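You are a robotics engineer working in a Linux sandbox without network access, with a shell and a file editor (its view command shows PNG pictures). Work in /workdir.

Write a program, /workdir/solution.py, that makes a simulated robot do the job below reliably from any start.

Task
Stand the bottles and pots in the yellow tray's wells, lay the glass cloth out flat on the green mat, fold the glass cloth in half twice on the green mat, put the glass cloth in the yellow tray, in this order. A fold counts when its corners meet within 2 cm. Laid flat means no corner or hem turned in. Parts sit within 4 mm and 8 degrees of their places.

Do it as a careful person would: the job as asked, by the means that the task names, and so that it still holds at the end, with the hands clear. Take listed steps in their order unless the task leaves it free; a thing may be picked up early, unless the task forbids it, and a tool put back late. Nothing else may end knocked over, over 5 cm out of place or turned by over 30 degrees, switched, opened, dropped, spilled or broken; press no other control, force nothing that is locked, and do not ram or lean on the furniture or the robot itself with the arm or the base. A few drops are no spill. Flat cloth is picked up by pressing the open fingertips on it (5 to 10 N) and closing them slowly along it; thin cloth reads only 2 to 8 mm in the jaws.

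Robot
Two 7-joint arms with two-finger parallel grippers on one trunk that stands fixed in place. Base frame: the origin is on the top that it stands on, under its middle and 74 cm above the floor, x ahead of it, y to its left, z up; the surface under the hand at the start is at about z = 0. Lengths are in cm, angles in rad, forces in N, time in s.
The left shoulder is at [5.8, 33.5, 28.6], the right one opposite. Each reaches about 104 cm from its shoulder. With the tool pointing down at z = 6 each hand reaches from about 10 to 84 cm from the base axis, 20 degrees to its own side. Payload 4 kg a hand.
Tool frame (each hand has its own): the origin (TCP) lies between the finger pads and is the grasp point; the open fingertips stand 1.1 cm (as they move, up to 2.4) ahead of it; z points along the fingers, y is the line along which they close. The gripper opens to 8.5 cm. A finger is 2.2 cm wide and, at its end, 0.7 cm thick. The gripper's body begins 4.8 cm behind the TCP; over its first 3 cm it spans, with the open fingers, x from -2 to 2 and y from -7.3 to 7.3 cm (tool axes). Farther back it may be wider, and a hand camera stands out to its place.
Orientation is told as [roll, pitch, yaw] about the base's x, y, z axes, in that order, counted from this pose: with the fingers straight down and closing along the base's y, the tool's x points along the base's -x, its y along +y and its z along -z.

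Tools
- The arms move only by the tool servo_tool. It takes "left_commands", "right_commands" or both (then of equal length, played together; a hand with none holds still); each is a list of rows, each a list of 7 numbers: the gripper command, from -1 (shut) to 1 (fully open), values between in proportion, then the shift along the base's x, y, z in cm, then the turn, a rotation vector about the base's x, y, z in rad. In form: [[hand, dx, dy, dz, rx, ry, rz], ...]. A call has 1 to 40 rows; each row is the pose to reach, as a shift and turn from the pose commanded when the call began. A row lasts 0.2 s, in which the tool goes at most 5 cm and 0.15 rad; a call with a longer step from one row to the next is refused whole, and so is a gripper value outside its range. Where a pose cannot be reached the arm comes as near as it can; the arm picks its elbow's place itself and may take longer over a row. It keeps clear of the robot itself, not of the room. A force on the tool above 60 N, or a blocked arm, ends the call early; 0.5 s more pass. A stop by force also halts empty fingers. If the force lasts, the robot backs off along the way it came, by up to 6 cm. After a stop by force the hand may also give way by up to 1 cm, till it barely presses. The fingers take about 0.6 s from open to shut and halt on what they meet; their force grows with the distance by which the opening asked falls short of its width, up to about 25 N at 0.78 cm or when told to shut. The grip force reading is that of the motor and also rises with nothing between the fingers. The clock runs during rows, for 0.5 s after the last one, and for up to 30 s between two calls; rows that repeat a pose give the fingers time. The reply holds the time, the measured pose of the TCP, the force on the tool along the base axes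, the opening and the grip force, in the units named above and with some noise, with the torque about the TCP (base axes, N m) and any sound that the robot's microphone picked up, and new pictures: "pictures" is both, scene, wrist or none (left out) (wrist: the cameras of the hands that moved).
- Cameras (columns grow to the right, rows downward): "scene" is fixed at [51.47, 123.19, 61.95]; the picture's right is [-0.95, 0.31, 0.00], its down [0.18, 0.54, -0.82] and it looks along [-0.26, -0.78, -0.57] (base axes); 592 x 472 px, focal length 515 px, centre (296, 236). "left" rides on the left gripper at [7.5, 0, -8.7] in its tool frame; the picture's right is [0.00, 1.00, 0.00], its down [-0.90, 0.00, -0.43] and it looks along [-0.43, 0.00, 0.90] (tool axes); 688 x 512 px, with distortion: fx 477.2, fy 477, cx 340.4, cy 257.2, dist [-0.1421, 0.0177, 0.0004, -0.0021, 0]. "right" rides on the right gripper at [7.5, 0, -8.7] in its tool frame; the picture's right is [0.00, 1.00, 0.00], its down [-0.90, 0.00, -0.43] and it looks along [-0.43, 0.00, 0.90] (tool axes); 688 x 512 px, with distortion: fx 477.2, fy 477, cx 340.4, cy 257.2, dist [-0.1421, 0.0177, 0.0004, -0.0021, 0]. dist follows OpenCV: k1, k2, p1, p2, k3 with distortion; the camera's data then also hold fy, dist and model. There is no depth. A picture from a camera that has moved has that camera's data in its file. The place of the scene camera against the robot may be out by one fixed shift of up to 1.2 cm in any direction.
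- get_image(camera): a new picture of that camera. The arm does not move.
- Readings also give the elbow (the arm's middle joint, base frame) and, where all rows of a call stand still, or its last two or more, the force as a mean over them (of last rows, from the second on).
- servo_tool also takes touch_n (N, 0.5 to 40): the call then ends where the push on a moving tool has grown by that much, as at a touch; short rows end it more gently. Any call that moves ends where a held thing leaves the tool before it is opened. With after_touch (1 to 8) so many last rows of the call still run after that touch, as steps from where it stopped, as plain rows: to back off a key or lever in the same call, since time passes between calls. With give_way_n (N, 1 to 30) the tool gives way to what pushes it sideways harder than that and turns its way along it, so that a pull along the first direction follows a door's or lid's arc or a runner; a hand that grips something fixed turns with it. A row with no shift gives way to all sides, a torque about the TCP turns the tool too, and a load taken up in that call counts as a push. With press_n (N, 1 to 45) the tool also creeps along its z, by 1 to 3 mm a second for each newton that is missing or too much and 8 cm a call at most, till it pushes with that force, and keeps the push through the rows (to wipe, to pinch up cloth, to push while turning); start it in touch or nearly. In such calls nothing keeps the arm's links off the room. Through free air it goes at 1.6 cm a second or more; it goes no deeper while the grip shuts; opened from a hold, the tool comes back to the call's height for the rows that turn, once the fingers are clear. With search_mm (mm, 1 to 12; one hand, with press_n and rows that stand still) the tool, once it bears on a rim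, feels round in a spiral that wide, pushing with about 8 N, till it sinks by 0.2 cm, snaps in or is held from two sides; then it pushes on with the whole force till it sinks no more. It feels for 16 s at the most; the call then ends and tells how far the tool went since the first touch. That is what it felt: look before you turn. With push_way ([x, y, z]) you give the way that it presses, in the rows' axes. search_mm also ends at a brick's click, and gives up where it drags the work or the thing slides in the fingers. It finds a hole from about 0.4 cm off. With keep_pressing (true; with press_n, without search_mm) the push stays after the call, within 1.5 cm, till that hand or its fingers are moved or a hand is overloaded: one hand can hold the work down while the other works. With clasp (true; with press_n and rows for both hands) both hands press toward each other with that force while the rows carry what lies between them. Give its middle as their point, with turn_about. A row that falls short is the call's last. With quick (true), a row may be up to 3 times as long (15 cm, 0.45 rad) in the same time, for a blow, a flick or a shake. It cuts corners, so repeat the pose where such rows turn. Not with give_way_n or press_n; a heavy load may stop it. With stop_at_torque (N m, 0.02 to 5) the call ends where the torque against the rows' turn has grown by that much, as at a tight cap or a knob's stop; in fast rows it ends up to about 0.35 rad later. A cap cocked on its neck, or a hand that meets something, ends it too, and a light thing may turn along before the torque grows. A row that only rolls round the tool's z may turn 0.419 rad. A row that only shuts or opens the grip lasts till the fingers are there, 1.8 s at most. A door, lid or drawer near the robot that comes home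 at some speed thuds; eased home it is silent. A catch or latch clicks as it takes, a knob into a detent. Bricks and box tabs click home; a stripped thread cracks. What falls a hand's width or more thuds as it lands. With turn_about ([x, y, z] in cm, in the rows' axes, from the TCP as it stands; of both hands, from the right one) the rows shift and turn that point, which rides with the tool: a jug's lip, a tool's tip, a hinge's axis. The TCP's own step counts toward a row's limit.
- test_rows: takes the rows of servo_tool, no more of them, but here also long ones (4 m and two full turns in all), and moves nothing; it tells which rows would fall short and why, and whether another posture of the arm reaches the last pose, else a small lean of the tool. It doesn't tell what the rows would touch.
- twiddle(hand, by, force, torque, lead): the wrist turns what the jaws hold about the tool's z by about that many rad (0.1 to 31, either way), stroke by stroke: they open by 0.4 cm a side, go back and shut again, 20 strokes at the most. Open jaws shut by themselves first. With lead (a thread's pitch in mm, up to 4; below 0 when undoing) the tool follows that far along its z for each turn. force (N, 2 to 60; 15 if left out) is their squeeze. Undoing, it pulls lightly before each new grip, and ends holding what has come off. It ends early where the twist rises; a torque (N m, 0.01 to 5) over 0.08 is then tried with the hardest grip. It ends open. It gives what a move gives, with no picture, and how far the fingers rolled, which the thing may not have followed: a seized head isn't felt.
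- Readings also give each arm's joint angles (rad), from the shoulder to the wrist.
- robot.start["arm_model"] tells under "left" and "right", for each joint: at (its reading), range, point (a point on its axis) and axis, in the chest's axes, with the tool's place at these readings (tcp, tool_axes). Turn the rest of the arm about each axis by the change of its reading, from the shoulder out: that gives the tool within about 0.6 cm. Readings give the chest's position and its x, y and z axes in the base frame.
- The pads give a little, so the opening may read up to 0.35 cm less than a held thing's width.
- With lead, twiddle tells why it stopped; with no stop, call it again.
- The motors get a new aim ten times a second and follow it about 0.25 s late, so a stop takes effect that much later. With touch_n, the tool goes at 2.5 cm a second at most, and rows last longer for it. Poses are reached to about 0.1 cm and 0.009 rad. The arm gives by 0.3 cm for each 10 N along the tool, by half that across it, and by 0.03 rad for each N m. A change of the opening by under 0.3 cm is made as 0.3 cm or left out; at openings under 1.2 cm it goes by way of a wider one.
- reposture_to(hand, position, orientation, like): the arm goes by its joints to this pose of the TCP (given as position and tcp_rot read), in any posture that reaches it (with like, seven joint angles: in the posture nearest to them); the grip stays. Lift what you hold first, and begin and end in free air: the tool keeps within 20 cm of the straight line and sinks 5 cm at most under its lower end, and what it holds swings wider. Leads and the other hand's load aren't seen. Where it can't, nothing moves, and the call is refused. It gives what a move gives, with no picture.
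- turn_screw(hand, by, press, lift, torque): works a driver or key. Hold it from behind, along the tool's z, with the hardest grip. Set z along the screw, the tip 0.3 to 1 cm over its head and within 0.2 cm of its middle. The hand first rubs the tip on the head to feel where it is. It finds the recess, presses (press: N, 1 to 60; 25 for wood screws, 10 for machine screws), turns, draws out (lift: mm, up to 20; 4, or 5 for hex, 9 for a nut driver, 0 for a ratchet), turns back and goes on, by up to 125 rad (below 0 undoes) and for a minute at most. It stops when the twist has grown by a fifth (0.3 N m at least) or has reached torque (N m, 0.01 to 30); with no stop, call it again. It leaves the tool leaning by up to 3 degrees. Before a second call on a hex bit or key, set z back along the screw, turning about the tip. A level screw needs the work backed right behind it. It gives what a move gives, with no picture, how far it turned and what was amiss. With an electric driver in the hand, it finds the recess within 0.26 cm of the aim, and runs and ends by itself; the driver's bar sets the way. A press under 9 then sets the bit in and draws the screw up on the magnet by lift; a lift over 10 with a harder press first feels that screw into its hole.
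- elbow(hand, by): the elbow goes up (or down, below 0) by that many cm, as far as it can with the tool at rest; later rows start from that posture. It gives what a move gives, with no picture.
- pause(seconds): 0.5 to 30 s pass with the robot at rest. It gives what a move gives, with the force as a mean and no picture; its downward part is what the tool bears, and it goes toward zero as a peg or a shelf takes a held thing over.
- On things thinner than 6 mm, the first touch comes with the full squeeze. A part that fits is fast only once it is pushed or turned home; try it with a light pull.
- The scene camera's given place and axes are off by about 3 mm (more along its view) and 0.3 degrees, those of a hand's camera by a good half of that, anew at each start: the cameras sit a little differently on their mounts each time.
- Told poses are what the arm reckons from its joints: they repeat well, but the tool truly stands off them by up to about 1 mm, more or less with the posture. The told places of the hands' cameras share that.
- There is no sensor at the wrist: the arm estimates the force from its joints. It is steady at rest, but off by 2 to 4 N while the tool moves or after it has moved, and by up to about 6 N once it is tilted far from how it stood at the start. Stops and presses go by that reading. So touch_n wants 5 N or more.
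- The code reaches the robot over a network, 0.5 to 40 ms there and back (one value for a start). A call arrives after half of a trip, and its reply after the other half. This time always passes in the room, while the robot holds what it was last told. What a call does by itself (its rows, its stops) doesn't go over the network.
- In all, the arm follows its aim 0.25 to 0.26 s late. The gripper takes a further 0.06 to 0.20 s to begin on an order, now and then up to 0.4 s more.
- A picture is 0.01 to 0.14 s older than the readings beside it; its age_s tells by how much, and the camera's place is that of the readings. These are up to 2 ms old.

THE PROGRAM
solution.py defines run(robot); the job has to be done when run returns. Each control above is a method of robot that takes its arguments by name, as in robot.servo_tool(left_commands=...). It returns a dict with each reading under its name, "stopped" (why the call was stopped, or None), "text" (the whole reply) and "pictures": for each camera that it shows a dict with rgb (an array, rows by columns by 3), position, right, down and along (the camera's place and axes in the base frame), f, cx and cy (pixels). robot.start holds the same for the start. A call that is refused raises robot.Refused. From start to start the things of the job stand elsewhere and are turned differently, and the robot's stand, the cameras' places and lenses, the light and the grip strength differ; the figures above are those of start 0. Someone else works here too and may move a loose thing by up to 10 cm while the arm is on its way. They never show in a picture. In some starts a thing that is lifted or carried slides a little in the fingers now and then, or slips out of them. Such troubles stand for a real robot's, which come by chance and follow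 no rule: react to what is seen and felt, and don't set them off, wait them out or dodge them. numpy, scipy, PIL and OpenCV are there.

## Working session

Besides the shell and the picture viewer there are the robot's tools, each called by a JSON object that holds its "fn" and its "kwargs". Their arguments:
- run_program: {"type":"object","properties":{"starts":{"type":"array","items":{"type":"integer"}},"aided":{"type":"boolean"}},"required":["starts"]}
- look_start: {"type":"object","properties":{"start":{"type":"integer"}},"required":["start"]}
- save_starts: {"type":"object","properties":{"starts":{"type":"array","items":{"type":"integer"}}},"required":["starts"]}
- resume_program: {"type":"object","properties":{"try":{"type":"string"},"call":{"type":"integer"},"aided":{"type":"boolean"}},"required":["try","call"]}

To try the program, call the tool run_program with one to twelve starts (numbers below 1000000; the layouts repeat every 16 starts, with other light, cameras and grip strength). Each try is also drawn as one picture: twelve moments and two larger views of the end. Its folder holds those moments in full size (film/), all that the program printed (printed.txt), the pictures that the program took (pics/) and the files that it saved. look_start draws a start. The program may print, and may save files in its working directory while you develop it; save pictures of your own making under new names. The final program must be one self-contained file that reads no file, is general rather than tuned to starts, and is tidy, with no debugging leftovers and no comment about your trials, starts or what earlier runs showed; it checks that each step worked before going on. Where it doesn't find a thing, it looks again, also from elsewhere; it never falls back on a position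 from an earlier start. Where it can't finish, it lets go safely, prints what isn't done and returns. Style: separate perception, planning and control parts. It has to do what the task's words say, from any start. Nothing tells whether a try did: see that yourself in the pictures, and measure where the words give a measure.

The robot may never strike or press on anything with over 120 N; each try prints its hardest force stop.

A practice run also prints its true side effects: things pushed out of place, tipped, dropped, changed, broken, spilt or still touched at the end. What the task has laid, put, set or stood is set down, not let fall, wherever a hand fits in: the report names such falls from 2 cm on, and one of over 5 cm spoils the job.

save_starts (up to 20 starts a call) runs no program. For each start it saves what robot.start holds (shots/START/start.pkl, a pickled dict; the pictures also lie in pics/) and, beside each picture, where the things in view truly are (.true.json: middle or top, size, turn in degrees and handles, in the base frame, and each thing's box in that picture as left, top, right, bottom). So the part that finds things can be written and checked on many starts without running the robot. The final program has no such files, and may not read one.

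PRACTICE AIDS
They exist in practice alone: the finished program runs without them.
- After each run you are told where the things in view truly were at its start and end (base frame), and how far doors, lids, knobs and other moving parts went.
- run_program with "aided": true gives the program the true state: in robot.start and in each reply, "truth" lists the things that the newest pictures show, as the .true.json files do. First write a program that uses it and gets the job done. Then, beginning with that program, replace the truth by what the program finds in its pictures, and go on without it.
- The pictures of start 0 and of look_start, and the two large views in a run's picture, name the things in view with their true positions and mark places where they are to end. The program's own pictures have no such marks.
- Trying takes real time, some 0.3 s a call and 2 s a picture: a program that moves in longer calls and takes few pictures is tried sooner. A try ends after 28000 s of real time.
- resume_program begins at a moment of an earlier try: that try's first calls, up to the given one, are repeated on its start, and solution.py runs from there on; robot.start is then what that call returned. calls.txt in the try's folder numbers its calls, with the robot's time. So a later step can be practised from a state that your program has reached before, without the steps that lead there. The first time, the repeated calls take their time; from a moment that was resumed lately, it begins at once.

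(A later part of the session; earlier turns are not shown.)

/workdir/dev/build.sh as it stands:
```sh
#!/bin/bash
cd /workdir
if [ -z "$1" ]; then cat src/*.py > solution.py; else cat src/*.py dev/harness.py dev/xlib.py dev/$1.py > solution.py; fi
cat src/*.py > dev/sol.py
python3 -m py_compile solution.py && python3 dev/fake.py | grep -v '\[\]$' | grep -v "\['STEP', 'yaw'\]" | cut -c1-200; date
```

```bash
cd /workdir && dev/build.sh && cat src/50_cloth_planning*
```

```text
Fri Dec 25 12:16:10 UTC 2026
# ======================================================================================
# Planning: the cloth
# ======================================================================================

RELEASE_OPENING = 2.4
SMOOTHING = 2.0   # how far the open fingers stroke outward over a pinched edge
IRONING = 8.0     # how far the fingers open when they stroke over a corner
OVERHANG = 2.7    # how far the cloth stands over the bench's edge to be taken by its faces
JAW_GAP = 7.0     # the opening with which the fingers go round it there
AJAR = 1.6        # and the one with which they draw back from it
LEANS = (0.0, -0.25, 0.25, -0.45, 0.45, -0.6, 0.6)
# The tilt of the fingers is told as a level vector: where they point, and by what angle.
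TILTS = np.array([tilt for tilt in product(np.linspace(-0.6, 0.6, 25), repeat=2) if norm(tilt) < 0.63])

# A place on the cloth's outline, and the direction into the cloth there.
Edge = namedtuple('Edge', 'xy inward is_tip')
# A pinch: the middle of the open jaws, the direction along which they close, their opening, and how
# far the hand goes that way meanwhile. The edge is the one that the pinch is measured from, and the
# partner the way from it to the other hand's pinch, if any.
Grip = namedtuple('Grip', 'xy closing opening slide edge partner', defaults=[None])
# The way of a frame that rides with the held cloth, as rows of x, y, z and turn. The frame heads to
# the side on which the cloth lies when it is let go.
Course = namedtuple('Course', 'source steps')
# One hand's part in a move: its pinch, how it holds for it, and the poses that follow.
Part = namedtuple('Part', 'grip hold poses')


def edge_grips(edge, opening=4.4, margin=1.1, slews=(0.0, 0.35, -0.35, 0.75, -0.75)):
    """Pinches that gather the edge against an inner finger that stays where it is, the best first.
    The outer finger starts that margin inside the edge."""
    closings = [direction(heading(edge.inward) + slew) for slew in slews]
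    return [Grip(edge.xy + margin * edge.inward + opening / 2 * closing, closing, opening, opening / 2, edge) for closing in closings]


def paired(some, others):
    """The pinches of two hands, each with the way to its partner."""
    return [[grip._replace(partner=partners[0].xy - grip.xy) for grip in grips] for grips, partners in ((some, others), (others, some))]


def root_of(grip):
    return grip.xy + grip.slide * grip.closing


def pose_over(spot, axes, opening, floor):
    """The tool's pose with its fingertips at the spot, or so much higher that they clear the floor."""
    overhang = FINGER_HALF_WIDTH * abs(axes[2, 0]) + (opening / 2 + FINGER_END) * abs(axes[2, 1])
    return at(spot, max(spot[2], floor + overhang)) - fingertip_reach(opening) * axes[:, 2], axes


def pinching_pose(room, grip, hold):
    return pose_over(at(grip.xy), hand_axes(hold.yaw, hold.lean), grip.opening, room.surface(grip.xy))


def dipped_pose(room, grip, hold):
    """A pinching pose with the outer fingertip the lower one, for an edge beside a thicker place."""
    axes = turn(at(left_of(grip.closing)), -0.09 * bool(grip.edge)) @ hand_axes(hold.yaw, hold.lean)
    return pose_over(at(grip.xy + 0.5 * bool(grip.edge) * grip.closing), axes, grip.opening, room.surface(grip.xy))


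def can_press(room, hand, grip, hold, spare=0.2):
    pose = pinching_pose(room, grip, hold)
    approach = through([at_safe_height(backed(pose, 8)), backed(pose, 8), pose])
    return room.arms[hand].posture(raised(pose, -0.7)) is not None and room.can_follow(hand, approach) \
        and min(room.hand_clearance(backed(pose, by), grip.opening) for by in (0, 8)) > spare


def crowding(tilt, grip, turned=0.0):
    """How much more the fingers ought to point at the other hand, so that the wrists keep apart."""
    if grip.partner is None:
        return 0.0
    return np.maximum(0.0, (28 - norm(grip.partner)) / 40 - tilt @ direction(heading(grip.partner) + turned))


def best_lean(room, hand, grip, yaw, turned=0.0, spare=0.2):
    """The cheapest lean with which a hand can press there, and its cost, or None."""
    costs = {lean: abs(lean) + 2.5 * crowding(-lean * direction(yaw + turned), grip, turned) for lean in LEANS}
    return next(((lean, costs[lean]) for lean in sorted(LEANS, key=costs.get) if can_press(room, hand, grip, Hold(yaw + turned, lean), spare)), None)


def pinch_holds(room, hand, grips):
    """The workable pinches, each with its cost and the best hold for it."""
    for rank, grip in enumerate(grips):
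        for yaw in heading(grip.closing) + np.array([1, -1]) * np.pi / 2:
            best = abs(wrist_twist(room.arms[hand], grip.xy, yaw)) < 2.85 and best_lean(room, hand, grip, yaw)
            if best:
                yield 2 * best[1] + 0.3 * rank, grip, Hold(yaw, best[0])


def make_course(source, keys):
    keys = np.array(keys, float)
    legs = [np.linspace(a, b, 2 + int(max(norm(b[:3] - a[:3]) / 4, abs(b[3] - a[3]) / 0.2)))[1:] for a, b in zip(keys, keys[1:])]
    return Course(source, np.vstack([keys[:1]] + legs))


def fingertip_track(course, grip):
    """Where the shut fingertips go (x, y, z) for the pinched cloth to follow a course."""
    held = course.source.to_local(root_of(grip))
    return np.array([at(Frame(step[:2], course.source.yaw + step[3]).to_base(held), step[2]) for step in course.steps])


def suited_tilt(arm, spot, crowded):
    """The tilt with which an arm best reaches a spot, given how much each tilt crowds the other hand."""
    wrists = spot + 33 * np.c_[-TILTS, np.cos(norm(TILTS))]
    costs = norm(TILTS) ** 2 + ((norm(wrists - arm.points[1]) - 42) / 27) ** 2 + 6 * crowded ** 2
    weights = np.exp((costs.min() - costs) / 0.01)
    return weights @ TILTS / weights.sum()


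def final_tilts(room, hand, grip, hold, course):
    """The tilts that a hand may end with, and their costs. An edge is let go with both fingertips on
    the bench; a crease best from fingers that point at the cloth, so that it lies down flat."""
    end, turned = fingertip_track(course, grip)[-1], course.steps[-1, 3]
    if grip.edge is None:
        body = direction(course.source.yaw + turned)
        tilts = [(0.5 - parting + 0.5 * abs(aside), parting * body + aside * left_of(body))
                 for parting in (0.5, 0.25, 0.0) for aside in (0.0, 0.3, -0.3)]
        return sorted(tilts, key=lambda tilt: tilt[0])
    closing = direction(heading(grip.closing) + turned)
    smoothed = grip._replace(xy=end[:2] - (grip.slide + SMOOTHING * (end[2] < 1)) * closing)
    best = best_lean(room, hand, smoothed, hold.yaw, turned, -0.2)
    return [(best[1], -best[0] * direction(hold.yaw + turned))] if best else []


def carrying_poses(arm, grip, hold, course, final_tilt):
    """Poses along a course. The hand turns with the cloth, and tilts the way that suits its reach."""
    gone = np.r_[0, np.cumsum(norm(np.diff(course.steps[:, :3], axis=0)))]
    poses = []
    for spot, turned, way in zip(fingertip_track(course, grip), course.steps[:, 3], gone):
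        tilt = -hold.lean * direction(hold.yaw + turned)
        tilt += (suited_tilt(arm, spot, crowding(TILTS, grip, turned)) - tilt) * min(1.0, way / 15)
        tilt += (final_tilt - tilt) * max(0.0, 1 - (gone[-1] - way) / 13)
        axes = turn(at(-left_of(tilt)), norm(tilt)) @ hand_axes(hold.yaw + turned)
        poses.append(pose_over(spot, axes, 0.0 if grip.edge else RELEASE_OPENING, course.steps[-1, 2]))
    return poses[1:]


def hand_ways(room, hand, grips, course):
    """A hand's first few workable parts along a course, each with its cost and its postures."""
    arm, found = room.arms[hand], []
    for cost, grip, hold in pinch_holds(room, hand, grips):
        start = arm.posture(pinching_pose(room, grip, hold))
        for extra, tilt in final_tilts(room, hand, grip, hold, course) if start is not None else ():
            poses = carrying_poses(arm, grip, hold, course, tilt)
            clear = backed(poses[-1], 5)
            postures = room.postures_along(hand, poses + [blend(clear, at_safe_height(clear), share) for share in (0, 0.5, 1)], start)
            if postures and all(room.hand_clearance(pose, RELEASE_OPENING) > 0.2 for pose in poses[::-2]):
                found.append((cost + extra, Part(grip, hold, poses), [start] + postures))
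                break
        if len(found) == 4:
            break
    return found


def hovering_pose(room, part):
    return backed(pinching_pose(room, part.grip, part.hold), 8)


def entry_order(room, poses):
    """The order in which the hands can swing in from their parking places to over their poses, or None."""
    postures = {hand: room.arms[hand].posture(at_safe_height(pose)) for hand, pose in poses.items()}
    if len(poses) == 1:
        return list(poses)
    for first, second in (HANDS, HANDS[::-1]):
        if room.swing_is_clear(second, room.parked[second], postures[second], room.arms[first].balls(postures[first], OPEN)):
            return first, second
    return None


def plan_parts(room, grips, course):
    """The cheapest parts for the hands that keep the arms apart: {hand: part} or None."""
    ways = []
    for hand in grips:
        ways.append(hand_ways(room, hand, grips[hand], course))
        if not ways[-1]:
            return None
    for choice in sorted(product(*ways), key=lambda choice: sum(way[0] for way in choice)):
        parts, steps = {hand: way[1] for hand, way in zip(grips, choice)}, list(zip(*(way[2] for way in choice)))
        if all(room.arms_apart({**room.parked, **dict(zip(grips, postures))}, 4.0) > 2.5 for postures in steps[::2]) \
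                and entry_order(room, {hand: hovering_pose(room, part) for hand, part in parts.items()}):
            return parts
    return None


# A way to take the cloth up: the possible pinches for one hand or two, a frame that heads from
# there into the cloth, the length that will hang from the fingers, and how promising it is.
Pickup = namedtuple('Pickup', 'name grips source drop rating', defaults=[0.0])


def descent(room, goal, drop):
    """The steps of a lay, each as the way still to go and the height. Toward the robot, the cloth is let
    down in front of the bench and drawn in over its edge, which strokes it flat. Any other way, the
    hanging hem touches down gently and trails, so that it cannot tuck under."""
    if goal.yaw == 0:
        edge, low = room.bench_edge - goal.origin[0], max(5.5, drop - 12)
        return [(edge + 4, drop + 4), (edge + 4, low), (edge - 2, low - 0.5), (4, 4)]
    return [(drop + 4.5, drop + 3), (drop + 4, drop + 1), (drop - 1, drop - 2), (drop - 5, drop - 5.5), (3, 3.5)]


def lay_course(room, pickup, goal):
    """Lifts the cloth till it hangs free, and draws it down so that the pickup's frame ends at the goal."""
    source, drop = pickup.source, pickup.drop
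    swing, ahead, steps = wrap(goal.yaw - source.yaw), direction(goal.yaw), descent(room, goal, drop)
    peeled, hung, high = source.origin + 0.3 * drop * unit(room.cloth.centre - source.origin), goal.origin + steps[0][0] * ahead, steps[0][1]
    roomy = np.maximum(hung, [room.arms['left'].base[0] + 18, -np.inf])
    lift = [(*peeled, 0.7 * drop, 0.1 * swing), (*(0.7 * peeled + 0.3 * roomy), high, 0.3 * swing), (*roomy, high, swing)] + [(*hung, high, swing)] * 2
    if pickup.name == 'crease':
        lift, landing = [(*source.origin, high, 0)], [(0, MAT_TOP + 0.6)]
    else:
        landing = [(0, 2.4), (SMOOTHING - 0.5, MAT_TOP + 0.4)]
    return make_course(source, [(*source.origin, 0, 0), (*source.origin, 3, 0)] + lift
                       + [(*(goal.origin + way * ahead), z, swing) for way, z in steps + landing])


def plan_lay(room, pickup, goals):
    """The easiest way to lay the cloth at one of the goals: ({hand: part}, goal) or None."""
    options = []
    for hands, (rank, goal) in product((HANDS, HANDS[::-1]), enumerate(goals)):
        course = lay_course(room, pickup, goal)
        tracks = {hand: fingertip_track(course, grips[0]) for hand, grips in zip(hands, pickup.grips)}
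        reach = np.array([norm(track[:, :2] - room.arms[hand].base) for hand, track in tracks.items()])
        crossed = len(tracks) == 2 and (tracks['left'] - tracks['right'])[:, 1].min() < -8
        if reach.max() < 83 and reach.min() > 11 and not crossed:
            options.append((abs(course.steps[-1, 3]) + np.abs(reach - 45).max() / 15 + 0.3 * rank, hands, course, goal))
    for _, hands, course, goal in sorted(options, key=lambda option: option[0])[:6]:
        parts = plan_parts(room, dict(zip(hands, pickup.grips)), course)
        if parts:
            return parts, goal
    return None


# --- Spreading -------------------------------------------------------------------------

def flat_places(room):
    """Places for the middle of the cloth's back hem on the mat, clear of the left arm's column."""
    base, play = room.arms['left'].base, (MAT_SIDE - CLOTH_SIDE) / 2 - 0.5
    x = np.clip(room.mat.origin[0] + MAT_SIDE / 2 - CLOTH_SIDE - 0.5, base[0] + 5.5, base[0] + 8.5)
    y = np.clip((base[1] + room.mat.origin[1]) / 2 + 1, room.mat.origin[1] - play, room.mat.origin[1] + play)
    return [Frame(np.array([x + ahead, y + aside]), 0.0) for ahead, aside in ((0, 0), (0, -1.5), (0, 1.5), (1.5, 0), (1.5, -2), (1.5, 2))]


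def work_places(room, pickup):
    """Places on the free bench beside the mat, where both hands get at all sides of the cloth."""
    front, y = room.bench_edge - 2, room.mat.origin[1] - 36
    if pickup.name == 'single':
        places = [(front - 17, y + 25, -1), (front - 17, y - 17, 1), (front - 12, y + 25, -1), (front - 12, y - 17, 1)]
    else:
        places = [(max(front - CLOTH_SIDE, 13), y, 0), (front, y, 2), (front, y - 2.5, 2), (front - 15, y + 15, -1), (front - 15, y - 15, 1)]
    return [Frame(np.array(xy), quarters * np.pi / 2) for *xy, quarters in places]


def tip_edge(tip):
    return Edge(tip.xy, tip.inward, True)


def corner_likeness(tip):
    return 1.5 * tip.square - 3 * max(0.0, tip.angle - 1.7)


def pair_pickup(cloth, first, last):
    """The two ends of a stretch of the outline, rated by how much it looks like a whole hem."""
    stretch = cloth.points[cloth.stretch(first, 0, (last - first) % len(cloth.points) * cloth.STEP)]
    length, along = norm(stretch[-1] - stretch[0]), unit(stretch[-1] - stretch[0])
    astray = cross2(along, stretch - stretch[0])
    rating = 0.25 * astray.min() - 0.6 * astray.max() - 0.3 * max(0.0, CLOTH_SIDE - 2 - length) - 8 * max(0.0, length - CLOTH_SIDE - 0.8)
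    tips = [next((tip for tip in cloth.tips if tip.index == index), None) for index in (first, last)]
    rating += sum(2 + corner_likeness(tip) if tip else -4 for tip in tips)
    edges = [tip_edge(tip) if tip else Edge(xy, unit(left_of(along) + aside * along), False)
             for tip, xy, aside in zip(tips, stretch[[0, -1]], (0.6, -0.6))]
    corners = sum(tip.square for tip in tips if tip)
    whole = all(tips) and length > CLOTH_SIDE - 2.5 and corners + (cloth.area > 0.77 * CLOTH_SIDE ** 2) >= 2
    source = Frame((edges[0].xy + edges[1].xy) / 2, heading(left_of(unit(edges[1].xy - edges[0].xy))))
    drop = np.hypot(CLOTH_SIDE, CLOTH_SIDE - length) - 2.5
    return Pickup('hem' if whole else 'pair', paired(*map(edge_grips, edges)), source, drop, rating)


def pair_pickups(cloth):
    """Pairs of places that may be the ends of a hem: two tips, or a tip and a place a hem's length along its flank."""
    pairs = [(first.index, last.index) for first, last in permutations(cloth.tips, 2)]
    for tip, side in product(cloth.tips, (1, -1)):
        flank = cloth.stretch(tip.index, 0, 1.3 * side * CLOTH_SIDE)
        end = flank[np.argmax(norm(cloth.points[flank] - tip.xy) > CLOTH_SIDE - 1.7)]
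        if cloth.sure[end] and all(norm(other.xy - cloth.points[end]) > 3 for other in cloth.tips):
            pairs.append((tip.index, end)[::side])
    return [pair_pickup(cloth, first, last) for first, last in pairs
            if (last - first) % len(cloth.points) * cloth.STEP < 1.3 * CLOTH_SIDE and norm(cloth.points[last] - cloth.points[first]) > 20]


def single_pickups(cloth):
    """Places for one hand. Drawn out by a tip, a heap becomes a kite with a true corner at its far end."""
    edges = [(tip_edge(tip), 0.5 * corner_likeness(tip) + 0.05 * norm(tip.xy - cloth.centre) - 3) for tip in cloth.tips] \
        + [(Edge(xy, unit(cloth.centre - xy), False), -7.0) for xy in cloth.points[cloth.sure][::60]]
    return [Pickup('single', [edge_grips(edge)], Frame(edge.xy, heading(edge.inward)), np.sqrt(2) * CLOTH_SIDE - 4, rating)
            for edge, rating in edges]


def places_of(pickup):
    return np.array([grips[0].edge.xy for grips in pickup.grips])


def plan_spreading(room, tried):
    """The most promising pickup with a lay for it. A whole hem goes on the mat if it can.
    What was tried lately, as places of pinches, counts for less."""
    def promise(option):
        (pickup, _, bonus), places = option, places_of(option[0])
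        return pickup.rating + bonus - 2 * sum(len(old) == len(places) and cdist(old, places).min(0).max() < 3 for old in tried)

    pickups = sorted(pair_pickups(room.cloth), key=lambda pickup: -pickup.rating)[:8] + single_pickups(room.cloth)
    options = [(pickup, work_places(room, pickup), 0.0) for pickup in pickups] \
        + [(pickup, flat_places(room), 2.5 + 0.3 * np.cos(pickup.source.yaw)) for pickup in pickups
           if pickup.name == 'hem' and abs(pickup.source.yaw) < 2.2]
    for pickup, goals, _ in sorted(options, key=promise, reverse=True):
        plan = plan_lay(room, pickup, goals)
        if plan:
            return pickup, plan
    raise Trouble('the hands find no way to spread the cloth')


def plan_ironing(room, corner):
    """A stroke from inside out over a bunched corner, with the inner finger holding the cloth down."""
    inward = unit(room.cloth.centre - corner)
    edge = Edge(room.cloth.nearest(corner), inward, False)
    grips = [Grip(corner + 6.0 * inward, direction(heading(inward) + slew), 1.3, 0.0, edge) for slew in (0.0, 0.3, -0.3)]
    options = [(*option, hand) for hand in HANDS for option in pinch_holds(room, hand, grips)]
    for _, grip, hold, hand in sorted(options, key=lambda option: option[0]):
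        if can_press(room, hand, grip._replace(xy=grip.xy - (IRONING - grip.opening) / 2 * grip.closing, opening=IRONING), hold):
            return {hand: Part(grip, hold, [])}
    return None


# --- Folding and stowing -----------------------------------------------------------------

def crease_pickup(middle, across, opening, offsets):
    """Pinches on the line that halves the cloth. Lifted there, its halves hang side by side."""
    grips = [[Grip(middle + offset * left_of(across), across, opening, 0.0, None)] for offset in offsets]
    return Pickup('crease', grips, Frame(middle, heading(across)), (CLOTH_SIDE - opening) / 2)


def plan_first_fold(room, shape):
    """Both hands lift the line across the cloth's middle, and draw it in from the bench's front."""
    pickup = crease_pickup(shape.frame.origin, shape.frame.axes[0], 4.0, np.array([-1, 1]) * (CLOTH_SIDE / 2 - 2.2))
    x, y = room.mat.origin[0] + MAT_SIDE / 2 - pickup.drop - 1.8, flat_places(room)[0].origin[1]
    goals = [Frame(np.array([x, y + aside]), 0.0) for aside in (0, 2, 4) if y + aside < room.mat.origin[1] + 4.5]
    return plan_lay(room, pickup, goals)


def edge_place(room, shape):
    """The place at which a folded cloth stands with one end over the bench's edge."""
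    return np.array([room.bench_edge + OVERHANG - shape.size.max() / 2, 0.6 * room.arms['left'].base[1] + 0.4 * room.mat.origin[1] - 2])


def lies_over_edge(room, shape):
    return np.abs(shape.corners[1:3, 0] - room.bench_edge - OVERHANG).max() < 0.55 \
        and shape.size[0] > shape.size[1] - 3 and abs(shape.frame.origin[1] - edge_place(room, shape)[1]) < 2


def slide_course(room, shape, goal, turned):
    """The cloth's way along the bench, on which no corner goes farther over the edge than it has to."""
    start, steps = shape.frame, []
    limits = np.array([shape.corners[:, 0].max(), room.bench_edge + OVERHANG + 0.5])
    for share in np.linspace(0, 1, 3 + min(32, int(max(norm(goal - start.origin), abs(turned) / 0.06)))):
        frame = Frame(start.origin + share * (goal - start.origin), start.yaw + share * turned)
        beyond = frame.to_base(shape.size * SQUARE)[:, 0].max() - max(limits @ (1 - share, share), limits[1])
        steps.append((frame.origin[0] - max(0.0, beyond), frame.origin[1], MAT_TOP, share * turned))
    return Course(start, np.array(steps))


def plan_slide(room, shape, goal):
    """Open fingertips that press on the cloth slide it to the goal, and turn it to lie lengthwise."""
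    crosswise = shape.size[1] > shape.size[0] + 3
    turns = sorted(-shape.frame.yaw + np.array([1, -1] if crosswise else [0]) * np.pi / 2, key=abs)
    closings = shape.frame.yaw + (np.pi / 2 if crosswise or shape.size[0] < 20 else 0) + np.array([0, 0.8, -0.8, 1.57])
    for lean, hand, turned, closing, side in product(LEANS, HANDS, turns, closings, (1, -1)):
        grip, hold = Grip(shape.frame.origin, direction(closing), 7.0, 0.0, None), Hold(closing + side * np.pi / 2, lean)
        if abs(wrist_twist(room.arms[hand], grip.xy, hold.yaw + turned / 2)) < 2.8 - abs(turned) / 2 and can_press(room, hand, grip, hold):
            poses = [pose_over(step[:3], hand_axes(hold.yaw + step[3], lean), grip.opening, MAT_TOP)
                     for step in slide_course(room, shape, goal, turned).steps]
            tested = [raised(pose, -0.7) for pose in poses[::3]] + [backed(poses[-1], 5)]
            if room.can_follow(hand, tested) and all(room.hand_clearance(pose, grip.opening) > 0.2 for pose in tested):
                return {hand: Part(grip, hold, poses)}
    return None


# A hand's way with cloth that it takes by its faces, one finger under the part that stands over
# the bench's edge: the poses with open jaws before, with shut jaws, and with the jaws ajar after,
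# and the posture from which the arm can go through them all.
Reach = namedtuple('Reach', 'approach carry retreat posture', defaults=[None])


def pose_under(spot, axes, opening):
    """The tool's pose with the tip of its lower finger at the spot."""
    return spot - fingertip_reach(opening) * axes[:, 2] + opening / 2 * np.sign(axes[2, 1]) * axes[:, 1], axes


def first_workable(room, hand, reaches):
    for reach in reaches:
        backward = through(reach.approach + reach.carry + reach.retreat)[::-1]
        postures = room.postures_along(hand, backward, room.arms[hand].posture(backward[0]))
        if postures and all(room.hand_clearance(pose, AJAR) > 0 for pose in reach.carry + reach.retreat):
            return reach._replace(posture=postures[-1])
    return None


def page_turn(room, shape, side, slope, camera):
    """A hand takes the strip's front corner on that side, and turns it over onto the back corner."""
    frame, (length, width) = shape.frame, shape.size
    outward, aside = side * frame.axes[1], side * (width / 2 - 2.8)
    half = (room.bench_edge + 1.7 - frame.to_base((0, aside))[0]) / frame.axes[0, 0]

    def place(share):
        angle = np.pi * share
        axes = reaching_axes(heading(-outward) - side * (0.05 + 0.15 * np.cos(angle)), slope, camera) @ turn(UP, side * angle)
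        # The turned half spreads a little as it settles, so it is let go just short of its place.
        local = half * np.cos(angle) + 0.7 * share, aside + 0.35 * side * share ** 4
        return at(frame.to_base(local), 0.35 * length * abs(np.sin(angle)) ** (1 + share / 2) + 0.5 + 0.8 * share), axes

    (start, first), (end, last) = place(0), place(1)
    under = pose_under(start + at(1.3 * outward, -4.0), first, JAW_GAP)
    approach = [at_safe_height(shifted(under, 5 * outward)), shifted(under, 5 * outward), under, pose_under(start, first, JAW_GAP)]
    carry = [pose_under(*place(share), 0.0) for share in np.linspace(0, 1, 15)]
    retreat = [pose_under(end + at(way * outward, z), last, AJAR) for way, z in ((0, 0.1), (1, 0.3), (4.5, 0.5), (7, 6))]
    return Reach(approach, carry, retreat)


def plan_second_fold(room, shape):
    """Both hands take the strip's end from its two sides, and turn it over like a page."""
    reaches = {hand: first_workable(room, hand, (page_turn(room, shape, side, *way) for way in product((0.6, 0.7, 0.8), (-1, 1))))
               for hand, side in zip(HANDS, (1, -1))}
    return reaches if all(reaches.values()) else None


def drag_to_tray(room, shape, camera, slope):
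    """The hand takes the packet's front edge, turns the packet toward the tray and draws it in over the
    rim. It keeps low all the way, for the layers of a hanging packet would slip."""
    centre, yaw = shape.frame.origin, shape.frame.yaw
    held = (room.bench_edge + 0.8 - centre[0]) / np.cos(yaw)
    recess = room.tray.to_base(RECESS_AT)
    way = room.tray.axes[1] * np.sign(room.tray.axes[1] @ (recess - centre))
    rim, end = recess - (RECESS_SIDE / 2 + 0.5) * way, recess + (held + 0.3) * way
    swing = heading(rim - 11 * way - centre)
    keys = [(centre + held * direction(yaw), 0.6, yaw, 0.8)] \
        + [(centre + held * direction(angle), 2.5, angle, 0.9) for angle in np.linspace(yaw, swing, 7)] \
        + [(rim - 11 * way, 2.8, (swing + heading(way)) / 2, 1.0), (rim - 4 * way, 5.0, heading(way), 1.1),
           (rim + 4 * way, 5.2, heading(way), slope - 0.1), (end - 3 * way, 3.7, heading(way), slope), (end, 1.3, heading(way), slope)]
    carry = [pose_under(at(xy, z), reaching_axes(angle + np.pi, steep, camera), 0.0) for xy, z, angle, steep in keys]
    under = pose_under(at(keys[0][0], -3.0), carry[0][1], JAW_GAP)
    outside = shifted(under, 4.5 * direction(yaw))
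    approach = [(at(under[0], SAFE_HEIGHT), reaching_axes(yaw + np.pi, 1.3, camera)), raised(outside, 5), outside, under,
                raised(under, 3.6)]
    return Reach(approach, carry, [raised(shifted(carry[-1], on * way), z) for on, z in ((0, 0.4), (1.3, 2.0), (2, 7))])


def plan_stow(room, shape):
    reach = first_workable(room, 'left', (drag_to_tray(room, shape, camera, slope) for slope, camera in product((1.2, 1.3, 1.4, 1.5), (1, -1))))
    return reach and {'left': reach}
```

```bash
cd /workdir && cat src/60_control* src/80_job_cloth* src/90_run*
```

```text
# ======================================================================================
# Control
# ======================================================================================

ROW_TIME = 0.2


def grip_command(opening):
    return float(np.clip(2 * opening / OPEN - 1, -1, 1))


class Rig:
    """The robot: moves in absolute poses, and pictures with the robot's own parts masked."""

    def __init__(self, robot):
        self.robot, self.state = robot, robot.start
        self.arms = {hand: Arm(robot.start, hand) for hand in HANDS}
        self.room = Room(self.arms)
        self.aim = {hand: self.pose(hand) for hand in HANDS}
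        self.asked = {hand: 0.0 if self.opening(hand) < 1 else self.opening(hand) for hand in HANDS}
        self.mount_error = {hand: np.zeros(6) for hand in HANDS}
        self.mat_colour = dict.fromkeys(HANDS, USUAL_MAT_COLOUR)

    def pose(self, hand):
        axes = Rotation.from_euler('xyz', self.state[hand + '_tcp_rot']).as_matrix() @ FINGERS_DOWN
        return np.array(self.state[hand + '_position'], float), axes

    def joints(self, hand):
        return np.array(self.state[hand + '_joint angles'], float)

    def opening(self, hand):
        return float(self.state[hand + '_opening'])

    def look(self, hand, target=None):
        """A picture in which the robot is masked, but for the parts that lie beyond the target."""
        view = View(self.robot.get_image(camera=hand)['pictures'][hand], self.mount_error[hand])
        view.hide(placed(finger_balls(self.opening(hand)) + [0, 0, 0, 0.2], self.pose(hand)))
        for name, arm in self.arms.items():
            view.hide(arm.column_balls(), np.inf if target is None else norm(target - view.eye))
            view.hide(arm.link_balls(self.joints(name)) if name == hand else arm.balls(self.joints(name), self.opening(name)))
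        green = view.green_colour()
        if green is not None:
            self.mat_colour[hand] = green
        view.balance(self.mat_colour[hand])
        return view

    def send(self, rows, **options):
        """One call: rows is {hand: [(pose, opening), ...]}. Tells whether it ran to its end."""
        commands = {hand + '_commands': [[grip_command(opening), *map(float, pose[0] - self.aim[hand][0]),
                                          *map(float, turn_between(self.aim[hand][1], pose[1]))]
                                         for pose, opening in steps] for hand, steps in rows.items()}
        try:
            self.state = self.robot.servo_tool(**commands, **options)
        except self.robot.Refused as why:
            raise Trouble(f'a move was refused ({why})')
        arrived = not self.state['stopped']
        for hand, steps in rows.items():
            goal, self.asked[hand] = steps[-1]
            position, axes = self.pose(hand)
            miss = norm(position - goal[0])
            if 'press_n' not in options and (miss > 0.8 or norm(turn_between(axes, goal[1])) > 0.06):
                arrived = False
            self.aim[hand] = goal if arrived and miss < 0.15 else (position, axes)
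        return arrived

    def play(self, rows, **options):
        """Any number of rows, in as many calls as they need."""
        while len(next(iter(rows.values()))):
            count = min(40, *[sum(np.cumprod([norm(turn_between(self.aim[hand][1], pose[1])) < 2.6 for pose, _ in steps]))
                              for hand, steps in rows.items()])
            if not self.send({hand: steps[:count] for hand, steps in rows.items()}, **options):
                return False
            rows = {hand: steps[count:] for hand, steps in rows.items()}
        return True

    def try_move(self, paths, speed=20.0, opening=None, **options):
        """Moves each hand through its poses, all hands in step. Tells whether they arrived."""
        rows, now = {hand: [] for hand in paths}, dict(self.aim)
        for goals in zip(*paths.values()):
            legs = {hand: (now[hand], goal) for hand, goal in zip(paths, goals)}
            count = max(len(between(*leg, speed * ROW_TIME, 0.13)) for leg in legs.values())
            for hand, (start, goal) in legs.items():
                rows[hand] += [(blend(start, goal, share), self.asked[hand] if opening is None else opening)
                               for share in np.arange(1, count + 1) / count]
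                now[hand] = goal
        return self.play(rows, **options)

    def move(self, paths, speed=20.0, opening=None, **options):
        if not self.try_move(paths, speed, opening, **options):
            raise Trouble(f'a hand did not get there ({self.state["stopped"] or "out of reach"})')

    def shift(self, hands, by, speed=20.0, opening=None):
        self.move({hand: [(self.aim[hand][0] + by, self.aim[hand][1])] for hand in hands}, speed, opening)

    def fingers(self, hands, openings, **options):
        """Takes the fingers through the openings, one to a row, with the hands at rest."""
        return self.send({hand: [(self.aim[hand], opening) for opening in openings] for hand in hands}, **options)

    def ease(self, goals, opening):
        """Takes the hands to their nearby goals and the fingers to the opening, in step."""
        shares = np.r_[np.linspace(0, 1, 9)[1:], 1, 1]
        return self.send({hand: [(blend(self.aim[hand], goal, s), (1 - s) * self.asked[hand] + s * opening) for s in shares]
                          for hand, goal in goals.items()})

    def rise(self, hand, opening=None):
        if self.aim[hand][0][2] < SAFE_HEIGHT - 1:
            self.try_move({hand: [at_safe_height(self.aim[hand])]}, opening=opening)

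    def roll(self, hand, by):
        position, axes = self.aim[hand]
        steps = np.linspace(0, by, 2 + int(abs(by) / 0.38))[1:]
        self.play({hand: [((position, axes @ turn(UP, step)), self.asked[hand]) for step in steps]})

    def swing_is_clear(self, hand, start, end):
        other = HANDS[hand == HANDS[0]]
        return self.room.swing_is_clear(hand, start, end, self.arms[other].balls(self.joints(other), self.opening(other)))

    def way_is_clear(self, hand, pose):
        joints = self.arms[hand].posture(at_safe_height(pose))
        return joints is not None and self.swing_is_clear(hand, self.joints(hand), joints)

    def reposture(self, hand, joints):
        """One leg of a swing; by plain rows where the robot finds no way of its own."""
        arm, now = self.arms[hand], self.joints(hand)
        position, axes = arm.forward(joints)[0]
        angles = Rotation.from_matrix(axes @ FINGERS_DOWN).as_euler('xyz')
        try:
            self.state = self.robot.reposture_to(hand=hand, position=position.tolist(), orientation=angles.tolist(), like=joints.tolist())
            self.aim[hand] = self.pose(hand)
        except self.robot.Refused:
            if self.swing_is_clear(hand, now, joints):
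                self.try_move({hand: [arm.forward(step)[0] for step in np.linspace(now, joints, 9)[1:]]})
        if norm(self.aim[hand][0] - position) > 1:
            raise Trouble(f'the {hand} arm found no way')

    def swing(self, hand, joints):
        """Goes straight to a posture, in legs that keep the tool near a straight line."""
        arm, now = self.arms[hand], self.joints(hand)
        rolled = np.r_[now[:6], joints[6]]
        if abs(joints[6] - now[6]) > 1 and self.swing_is_clear(hand, now, rolled) and self.swing_is_clear(hand, rolled, joints):
            self.roll(hand, (joints[6] - now[6]) * np.sign(arm.pivots[6] @ arm.tool[1][:, 2]))
        for step in np.linspace(self.joints(hand), joints, 2 + int(np.abs(joints - now)[:6].max() / 1.2))[1:]:
            self.reposture(hand, step)

    def travel(self, hand, pose, opening=OPEN, joints=None):
        """Takes a hand up, over by its joints, and down to the pose. With no opening it keeps its grip."""
        high = at_safe_height(pose)
        joints = self.arms[hand].posture(high) if joints is None else joints
        if joints is None:
            raise Trouble(f'the {hand} arm cannot reach {np.round(pose[0])}')
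        self.rise(hand)
        if not self.swing_is_clear(hand, self.joints(hand), joints):
            for end in (self.joints(hand), joints):
                self.swing(hand, np.r_[0.6 * end[0], 0.25, 0, 1.4, 0, 1.2, end[6]])
        self.swing(hand, joints)
        if pose[0][2] < high[0][2] or (opening is not None and abs(self.opening(hand) - opening) > 0.3):
            self.move({hand: [pose]}, opening=opening)


# ======================================================================================
# The job: the cloth
# ======================================================================================

class Folder:
    """Spreads, folds and stows the cloth."""

    def __init__(self, scout):
        self.scout, self.rig, self.room = scout, scout.rig, scout.room
        self.expected = None
        self.folds = 0        # how many folds the cloth should have by now
        self.tried = []       # the places of the latest pinches for spreading
        self.ironed = []      # the corners that were stroked since the cloth was last laid

    def look_at_cloth(self):
        """The cloth's outline from a view centred on it."""
        room, guess = self.room, self.expected
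        self.scout.park('right')
        if guess is None:
            guess = room.cloth.centre if room.cloth else room.mat.to_base((5, -35))
        for spot in [guess] + self.scout.search_spots(guess):
            for _ in range(3):
                view = self.scout.overview(np.minimum(spot - [6, 0], [room.bench_edge - 22, np.inf]), 58, 0.28)
                cloth = find_cloth(view, room.cloth_ground, spot)
                if cloth is None:
                    break
                room.cloth, self.expected = cloth, None
                if (cloth.sure | (cloth.points[:, 0] > room.bench_edge - 1.2)).mean() > 0.98 or norm(cloth.centre - spot) < 3:
                    return cloth
                spot = cloth.centre
        raise Trouble('the cloth is not to be seen')

    def look_closely(self, hand, grip):
        """How far the hand's own camera shows the pinch's place from where it was planned."""
        cloth = find_cloth(self.rig.look(hand), self.room.cloth_ground, grip.xy, 12.0)
        xy = cloth and grip.edge and cloth.locate(grip.edge, 2.2)
        if xy is not None:
            return xy - grip.edge.xy
        if cloth is None or cloth.distance(grip.xy) > 0 or not cloth.lies_like(self.room.cloth):
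            raise Trouble('the cloth is no longer where it lay')
        return np.zeros(2)

    def reach_for(self, parts):
        """Brings the open fingertips to just over the cloth; gives each hand's shift from its plan."""
        rig, room = self.rig, self.room
        hovers = {hand: hovering_pose(room, part) for hand, part in parts.items()}
        order = entry_order(room, hovers)
        if order[0] == 'right':
            self.scout.park('left')
        for hand in order:
            rig.travel(hand, at_safe_height(hovers[hand]), None)
        rig.move({hand: [pose] for hand, pose in hovers.items()}, opening=max(part.grip.opening for part in parts.values()))
        shifts = {hand: self.look_closely(hand, part.grip) for hand, part in parts.items()}
        self.touch_down({hand: shifted(pinching_pose(room, part.grip, part.hold), shifts[hand]) for hand, part in parts.items()})
        return shifts

    def touch_down(self, poses):
        self.rig.move({hand: [raised(pose, 3.5)] for hand, pose in poses.items()})
        self.rig.try_move({hand: [raised(pose, 0.5)] for hand, pose in poses.items()}, speed=5, touch_n=8)

    def stroke(self, steps, closings, force):
        """Presses the fingertips down and takes them through steps of (opening, shift along the closing)."""
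        rig = self.rig
        rig.send({hand: [(backed(shifted(rig.aim[hand], way * closing), min(0, fingertip_reach(opening) - fingertip_reach(steps[0][0]))), opening)
                         for opening, way in steps] for hand, closing in closings.items()}, press_n=force, push_way=[0, 0, -1])

    def pinch(self, parts):
        """Closes the pressed fingertips slowly along the cloth, so that a ridge rises between them.
        Gives the parts of the hands that have too little."""
        grip = next(iter(parts.values())).grip
        shares = np.r_[0, 0, np.linspace(0, 1, 1 + int(grip.opening / 0.45)), 1, 1, 1]
        self.stroke([((1 - s) * grip.opening, s * grip.slide) for s in shares], {hand: part.grip.closing for hand, part in parts.items()}, 8)
        return {hand: part for hand, part in parts.items() if self.rig.opening(hand) < 0.13}

    def take_hold(self, parts, shifts):
        """Pinches the cloth, a second time with a hand that comes up empty, and lifts it a little."""
        rig, missed = self.rig, self.pinch(parts)
        if missed:
            rig.try_move({hand: [raised(rig.aim[hand], 0.6)] for hand in missed}, speed=3)
            rig.fingers(missed, [1.5, 3.0] + [next(iter(missed.values())).grip.opening] * 2)
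            self.touch_down({hand: shifted(dipped_pose(self.room, part.grip, part.hold), shifts[hand]) for hand, part in missed.items()})
            self.pinch(missed)
        pressed = {hand: rig.aim[hand] for hand in parts}
        if min(map(rig.opening, parts)) > 0.08:
            rig.try_move({hand: [raised(pose, 2)] for hand, pose in pressed.items()}, speed=5)
            if min(map(rig.opening, parts)) > 0.08 and not rig.state['stopped']:
                return
            rig.try_move({hand: [raised(pose, 0.4)] for hand, pose in pressed.items()}, speed=5, touch_n=8)
        self.unpinch(parts)
        raise Trouble('the cloth is not in the fingers')

    def unpinch(self, parts):
        """Opens the pressed fingertips, which draws the ridge flat again, and strokes an edge outward."""
        grip = next(iter(parts.values())).grip
        closings = {hand: self.rig.aim[hand][1][:2, 1] * np.sign(left_of(direction(part.hold.yaw)) @ part.grip.closing)
                    for hand, part in parts.items()}
        steps = [(s * grip.opening, -s * grip.slide) for s in np.r_[0, 0, np.linspace(0, 1, 1 + int(grip.opening / 0.65))]]
        self.stroke(steps + [(grip.opening, -grip.slide - s * SMOOTHING * (grip.slide > 0 and self.folds == 0)) for s in (0.25, 0.5, 0.75, 1, 1)], closings, 5)

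    def iron(self, parts):
        """Strokes one fingertip out over a corner while the other holds the cloth."""
        self.reach_for(parts)
        (hand, part), = parts.items()
        openings = np.linspace(part.grip.opening, IRONING, 11)[[0, 0, *range(11), 10, 10]]
        self.stroke([(opening, (part.grip.opening - opening) / 2) for opening in openings], {hand: part.grip.closing}, 6)
        self.let_go([hand])

    def slide(self, parts):
        """Presses the open fingertips on the cloth, and slides it along the bench under them."""
        if parts is None:
            raise Trouble('the hands find no way to slide the cloth')
        self.reach_for(parts)
        (hand, part), = parts.items()
        height, poses = self.rig.aim[hand][0][2], part.poses[:1] * 3 + part.poses + part.poses[-1:]
        self.expected = part.poses[-1][0][:2]
        self.rig.send({hand: [((at(position, height), axes), part.grip.opening) for position, axes in poses]}, press_n=8, push_way=[0, 0, -1])
        self.let_go([hand])

    def carry_from_edge(self, reaches):
        """Takes the cloth by its faces where it stands over the bench's edge, carries it and lets it go."""
        rig = self.rig
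        for hand in sorted(reaches):
            rig.travel(hand, reaches[hand].approach[0], JAW_GAP, reaches[hand].posture)
        if rig.try_move({hand: reach.approach[1:] for hand, reach in reaches.items()}, speed=8, touch_n=20):
            rig.ease({hand: reach.carry[0] for hand, reach in reaches.items()}, 0.0)
        if not all(0.08 < rig.opening(hand) < 1.2 for hand in reaches):
            rig.ease({hand: reach.approach[-1] for hand, reach in reaches.items() if rig.asked[hand] < 1} or rig.aim, JAW_GAP)
            rig.move({hand: reach.approach[-2::-1] for hand, reach in reaches.items()}, speed=8)
            raise Trouble('the cloth is not in the fingers')
        self.expected = np.mean([reach.carry[-1][0][:2] for reach in reaches.values()], axis=0)
        try:
            self.follow({hand: reach.carry[1:] for hand, reach in reaches.items()}, 9)
        except Trouble:
            self.let_go(list(reaches))
            raise
        rig.ease({hand: reach.retreat[0] for hand, reach in reaches.items()}, AJAR)
        rig.try_move({hand: reach.retreat[1:] for hand, reach in reaches.items()}, speed=5)

    def follow(self, paths, speed):
        """Moves the hands along their paths, and on to the end if the cloth slips from one of them."""
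        rig = self.rig
        for _ in range(3):
            if rig.try_move(paths, speed):
                return
            done = np.argmin(sum(norm(np.array([pose[0] for pose in poses]) - rig.aim[hand][0]) for hand, poses in paths.items()))
            paths = {hand: poses[min(done + 1, len(poses) - 1):] for hand, poses in paths.items()}
        raise Trouble('the hands were held up with the cloth')

    def let_go(self, hands):
        rig = self.rig
        if any(rig.asked[hand] < RELEASE_OPENING for hand in hands):
            rig.fingers(hands, [1.2, RELEASE_OPENING, RELEASE_OPENING])
        rig.try_move({hand: [backed(rig.aim[hand], 5)] for hand in hands}, speed=8)

    def perform(self, plan, speed):
        """Pinches the cloth, takes it along the planned way and lets it go."""
        parts, goal = plan
        shifts = self.reach_for(parts)
        try:
            self.take_hold(parts, shifts)
            self.expected = goal.to_base((CLOTH_SIDE / 3, 0))
            self.follow({hand: [shifted(pose, shifts[hand]) for pose in part.poses] for hand, part in parts.items()}, speed)
            if all(part.grip.edge for part in parts.values()):
                self.unpinch(parts)
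        finally:
            self.let_go(list(parts))

    def spread(self):
        """Lifts the cloth by the most promising places and lays it down again."""
        pickup, plan = plan_spreading(self.room, self.tried)
        self.ironed, self.tried = [], self.tried[-5:] + [places_of(pickup)]
        self.perform(plan, 14)
        if pickup.name != 'hem':
            self.tried.append(plan[1].to_base(pickup.source.to_local(places_of(pickup))))

    def folds_seen(self, shape):
        """How many good folds a shape shows, of those that were made: 0 for the flat cloth, or None."""
        for folds in range(self.folds + 1):
            excess = np.sort(shape.size) - FOLDED_SIZES[folds]
            if excess.min() > -1.0 and excess.max() < 0.9 and shape.misfit < (2.5, 1.3, 1.0)[folds] and shape.blunt.max() < (3.6, 1.6, 1.15)[folds]:
                return folds
        return None

    def lies_on_mat(self, shape):
        mat = self.room.mat
        unavoidable = max(0.0, mat.to_local(flat_places(self.room)[0].origin)[0] + CLOTH_SIDE - MAT_SIDE / 2)
        return box_distance(mat.to_local(shape.corners), MAT_SIDE / 2).max() < unavoidable + 2.0

    def lies_in_tray(self, shape):
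        return box_distance(self.room.tray.to_local(shape.corners) - RECESS_AT, RECESS_SIDE / 2).max() < 0.3

    def finish_flat(self, shape):
        """Strokes out a bunched corner, or else makes the first fold if the cloth lies flat enough."""
        room = self.room
        for corner, blunt in zip(shape.corners, shape.blunt):
            parts = blunt > 0.75 and sum(norm(corner - done) < 5 for done in self.ironed) < 1 + (blunt > 1.1) and plan_ironing(room, corner)
            if parts:
                self.ironed.append(corner)
                return self.iron(parts)
        plan = shape.blunt.max() < 1.2 and shape.misfit < 1.2 and plan_first_fold(room, shape)
        if not plan:
            return self.spread()
        self.folds = 1
        self.perform(plan, 9)

    def work_from_edge(self, shape):
        """Folds the strip or stows the packet from the bench's edge, or first slides it there."""
        room = self.room
        reaches = lies_over_edge(room, shape) and (plan_second_fold if self.folds == 1 else plan_stow)(room, shape)
        if not reaches:
            return self.slide(plan_slide(room, shape, edge_place(room, shape)))
        self.folds = 2
        self.carry_from_edge(reaches)

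    def advance(self):
        """Looks at the cloth and does the next thing that it needs. Tells whether it lies folded in the tray."""
        shape = self.look_at_cloth().as_rectangle(self.room.bench_edge)
        folds = self.folds_seen(shape)
        self.folds = folds or 0
        if folds == 2:
            self.scout.find_the_tray()
            if self.lies_in_tray(shape):
                return True
        if folds:
            self.work_from_edge(shape)
        elif folds == 0 and self.lies_on_mat(shape):
            self.finish_flat(shape)
        else:
            self.spread()
        return False




# ======================================================================================
# The job as a whole
# ======================================================================================

def persist(step, recover, tries):
    """Repeats a step till it tells that it is done."""
    for _ in range(tries):
        try:
            if step():
                return True
        except Trouble as trouble:
            print(f'{trouble}; looking again')
            try:
                recover()
            except Trouble as trouble:
                print(trouble)
    return False


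def run(robot):
    scout = Scout(Rig(robot))
    packer, folder = Packer(scout), Folder(scout)
    stages = [('finding the mat and the tray', scout.look_round, 4),
              ('standing the bottles and pots in their wells', packer.advance, 24),
              ('spreading, folding and stowing the cloth', folder.advance, 90),
              ('checking the wells once more', packer.advance, 8)]
    for done, (_, step, tries) in enumerate(stages):
        if not persist(step, packer.recover, tries):
            print('not done:', '; '.join(stage[0] for stage in stages[done:]))
            return
    print('done')
```

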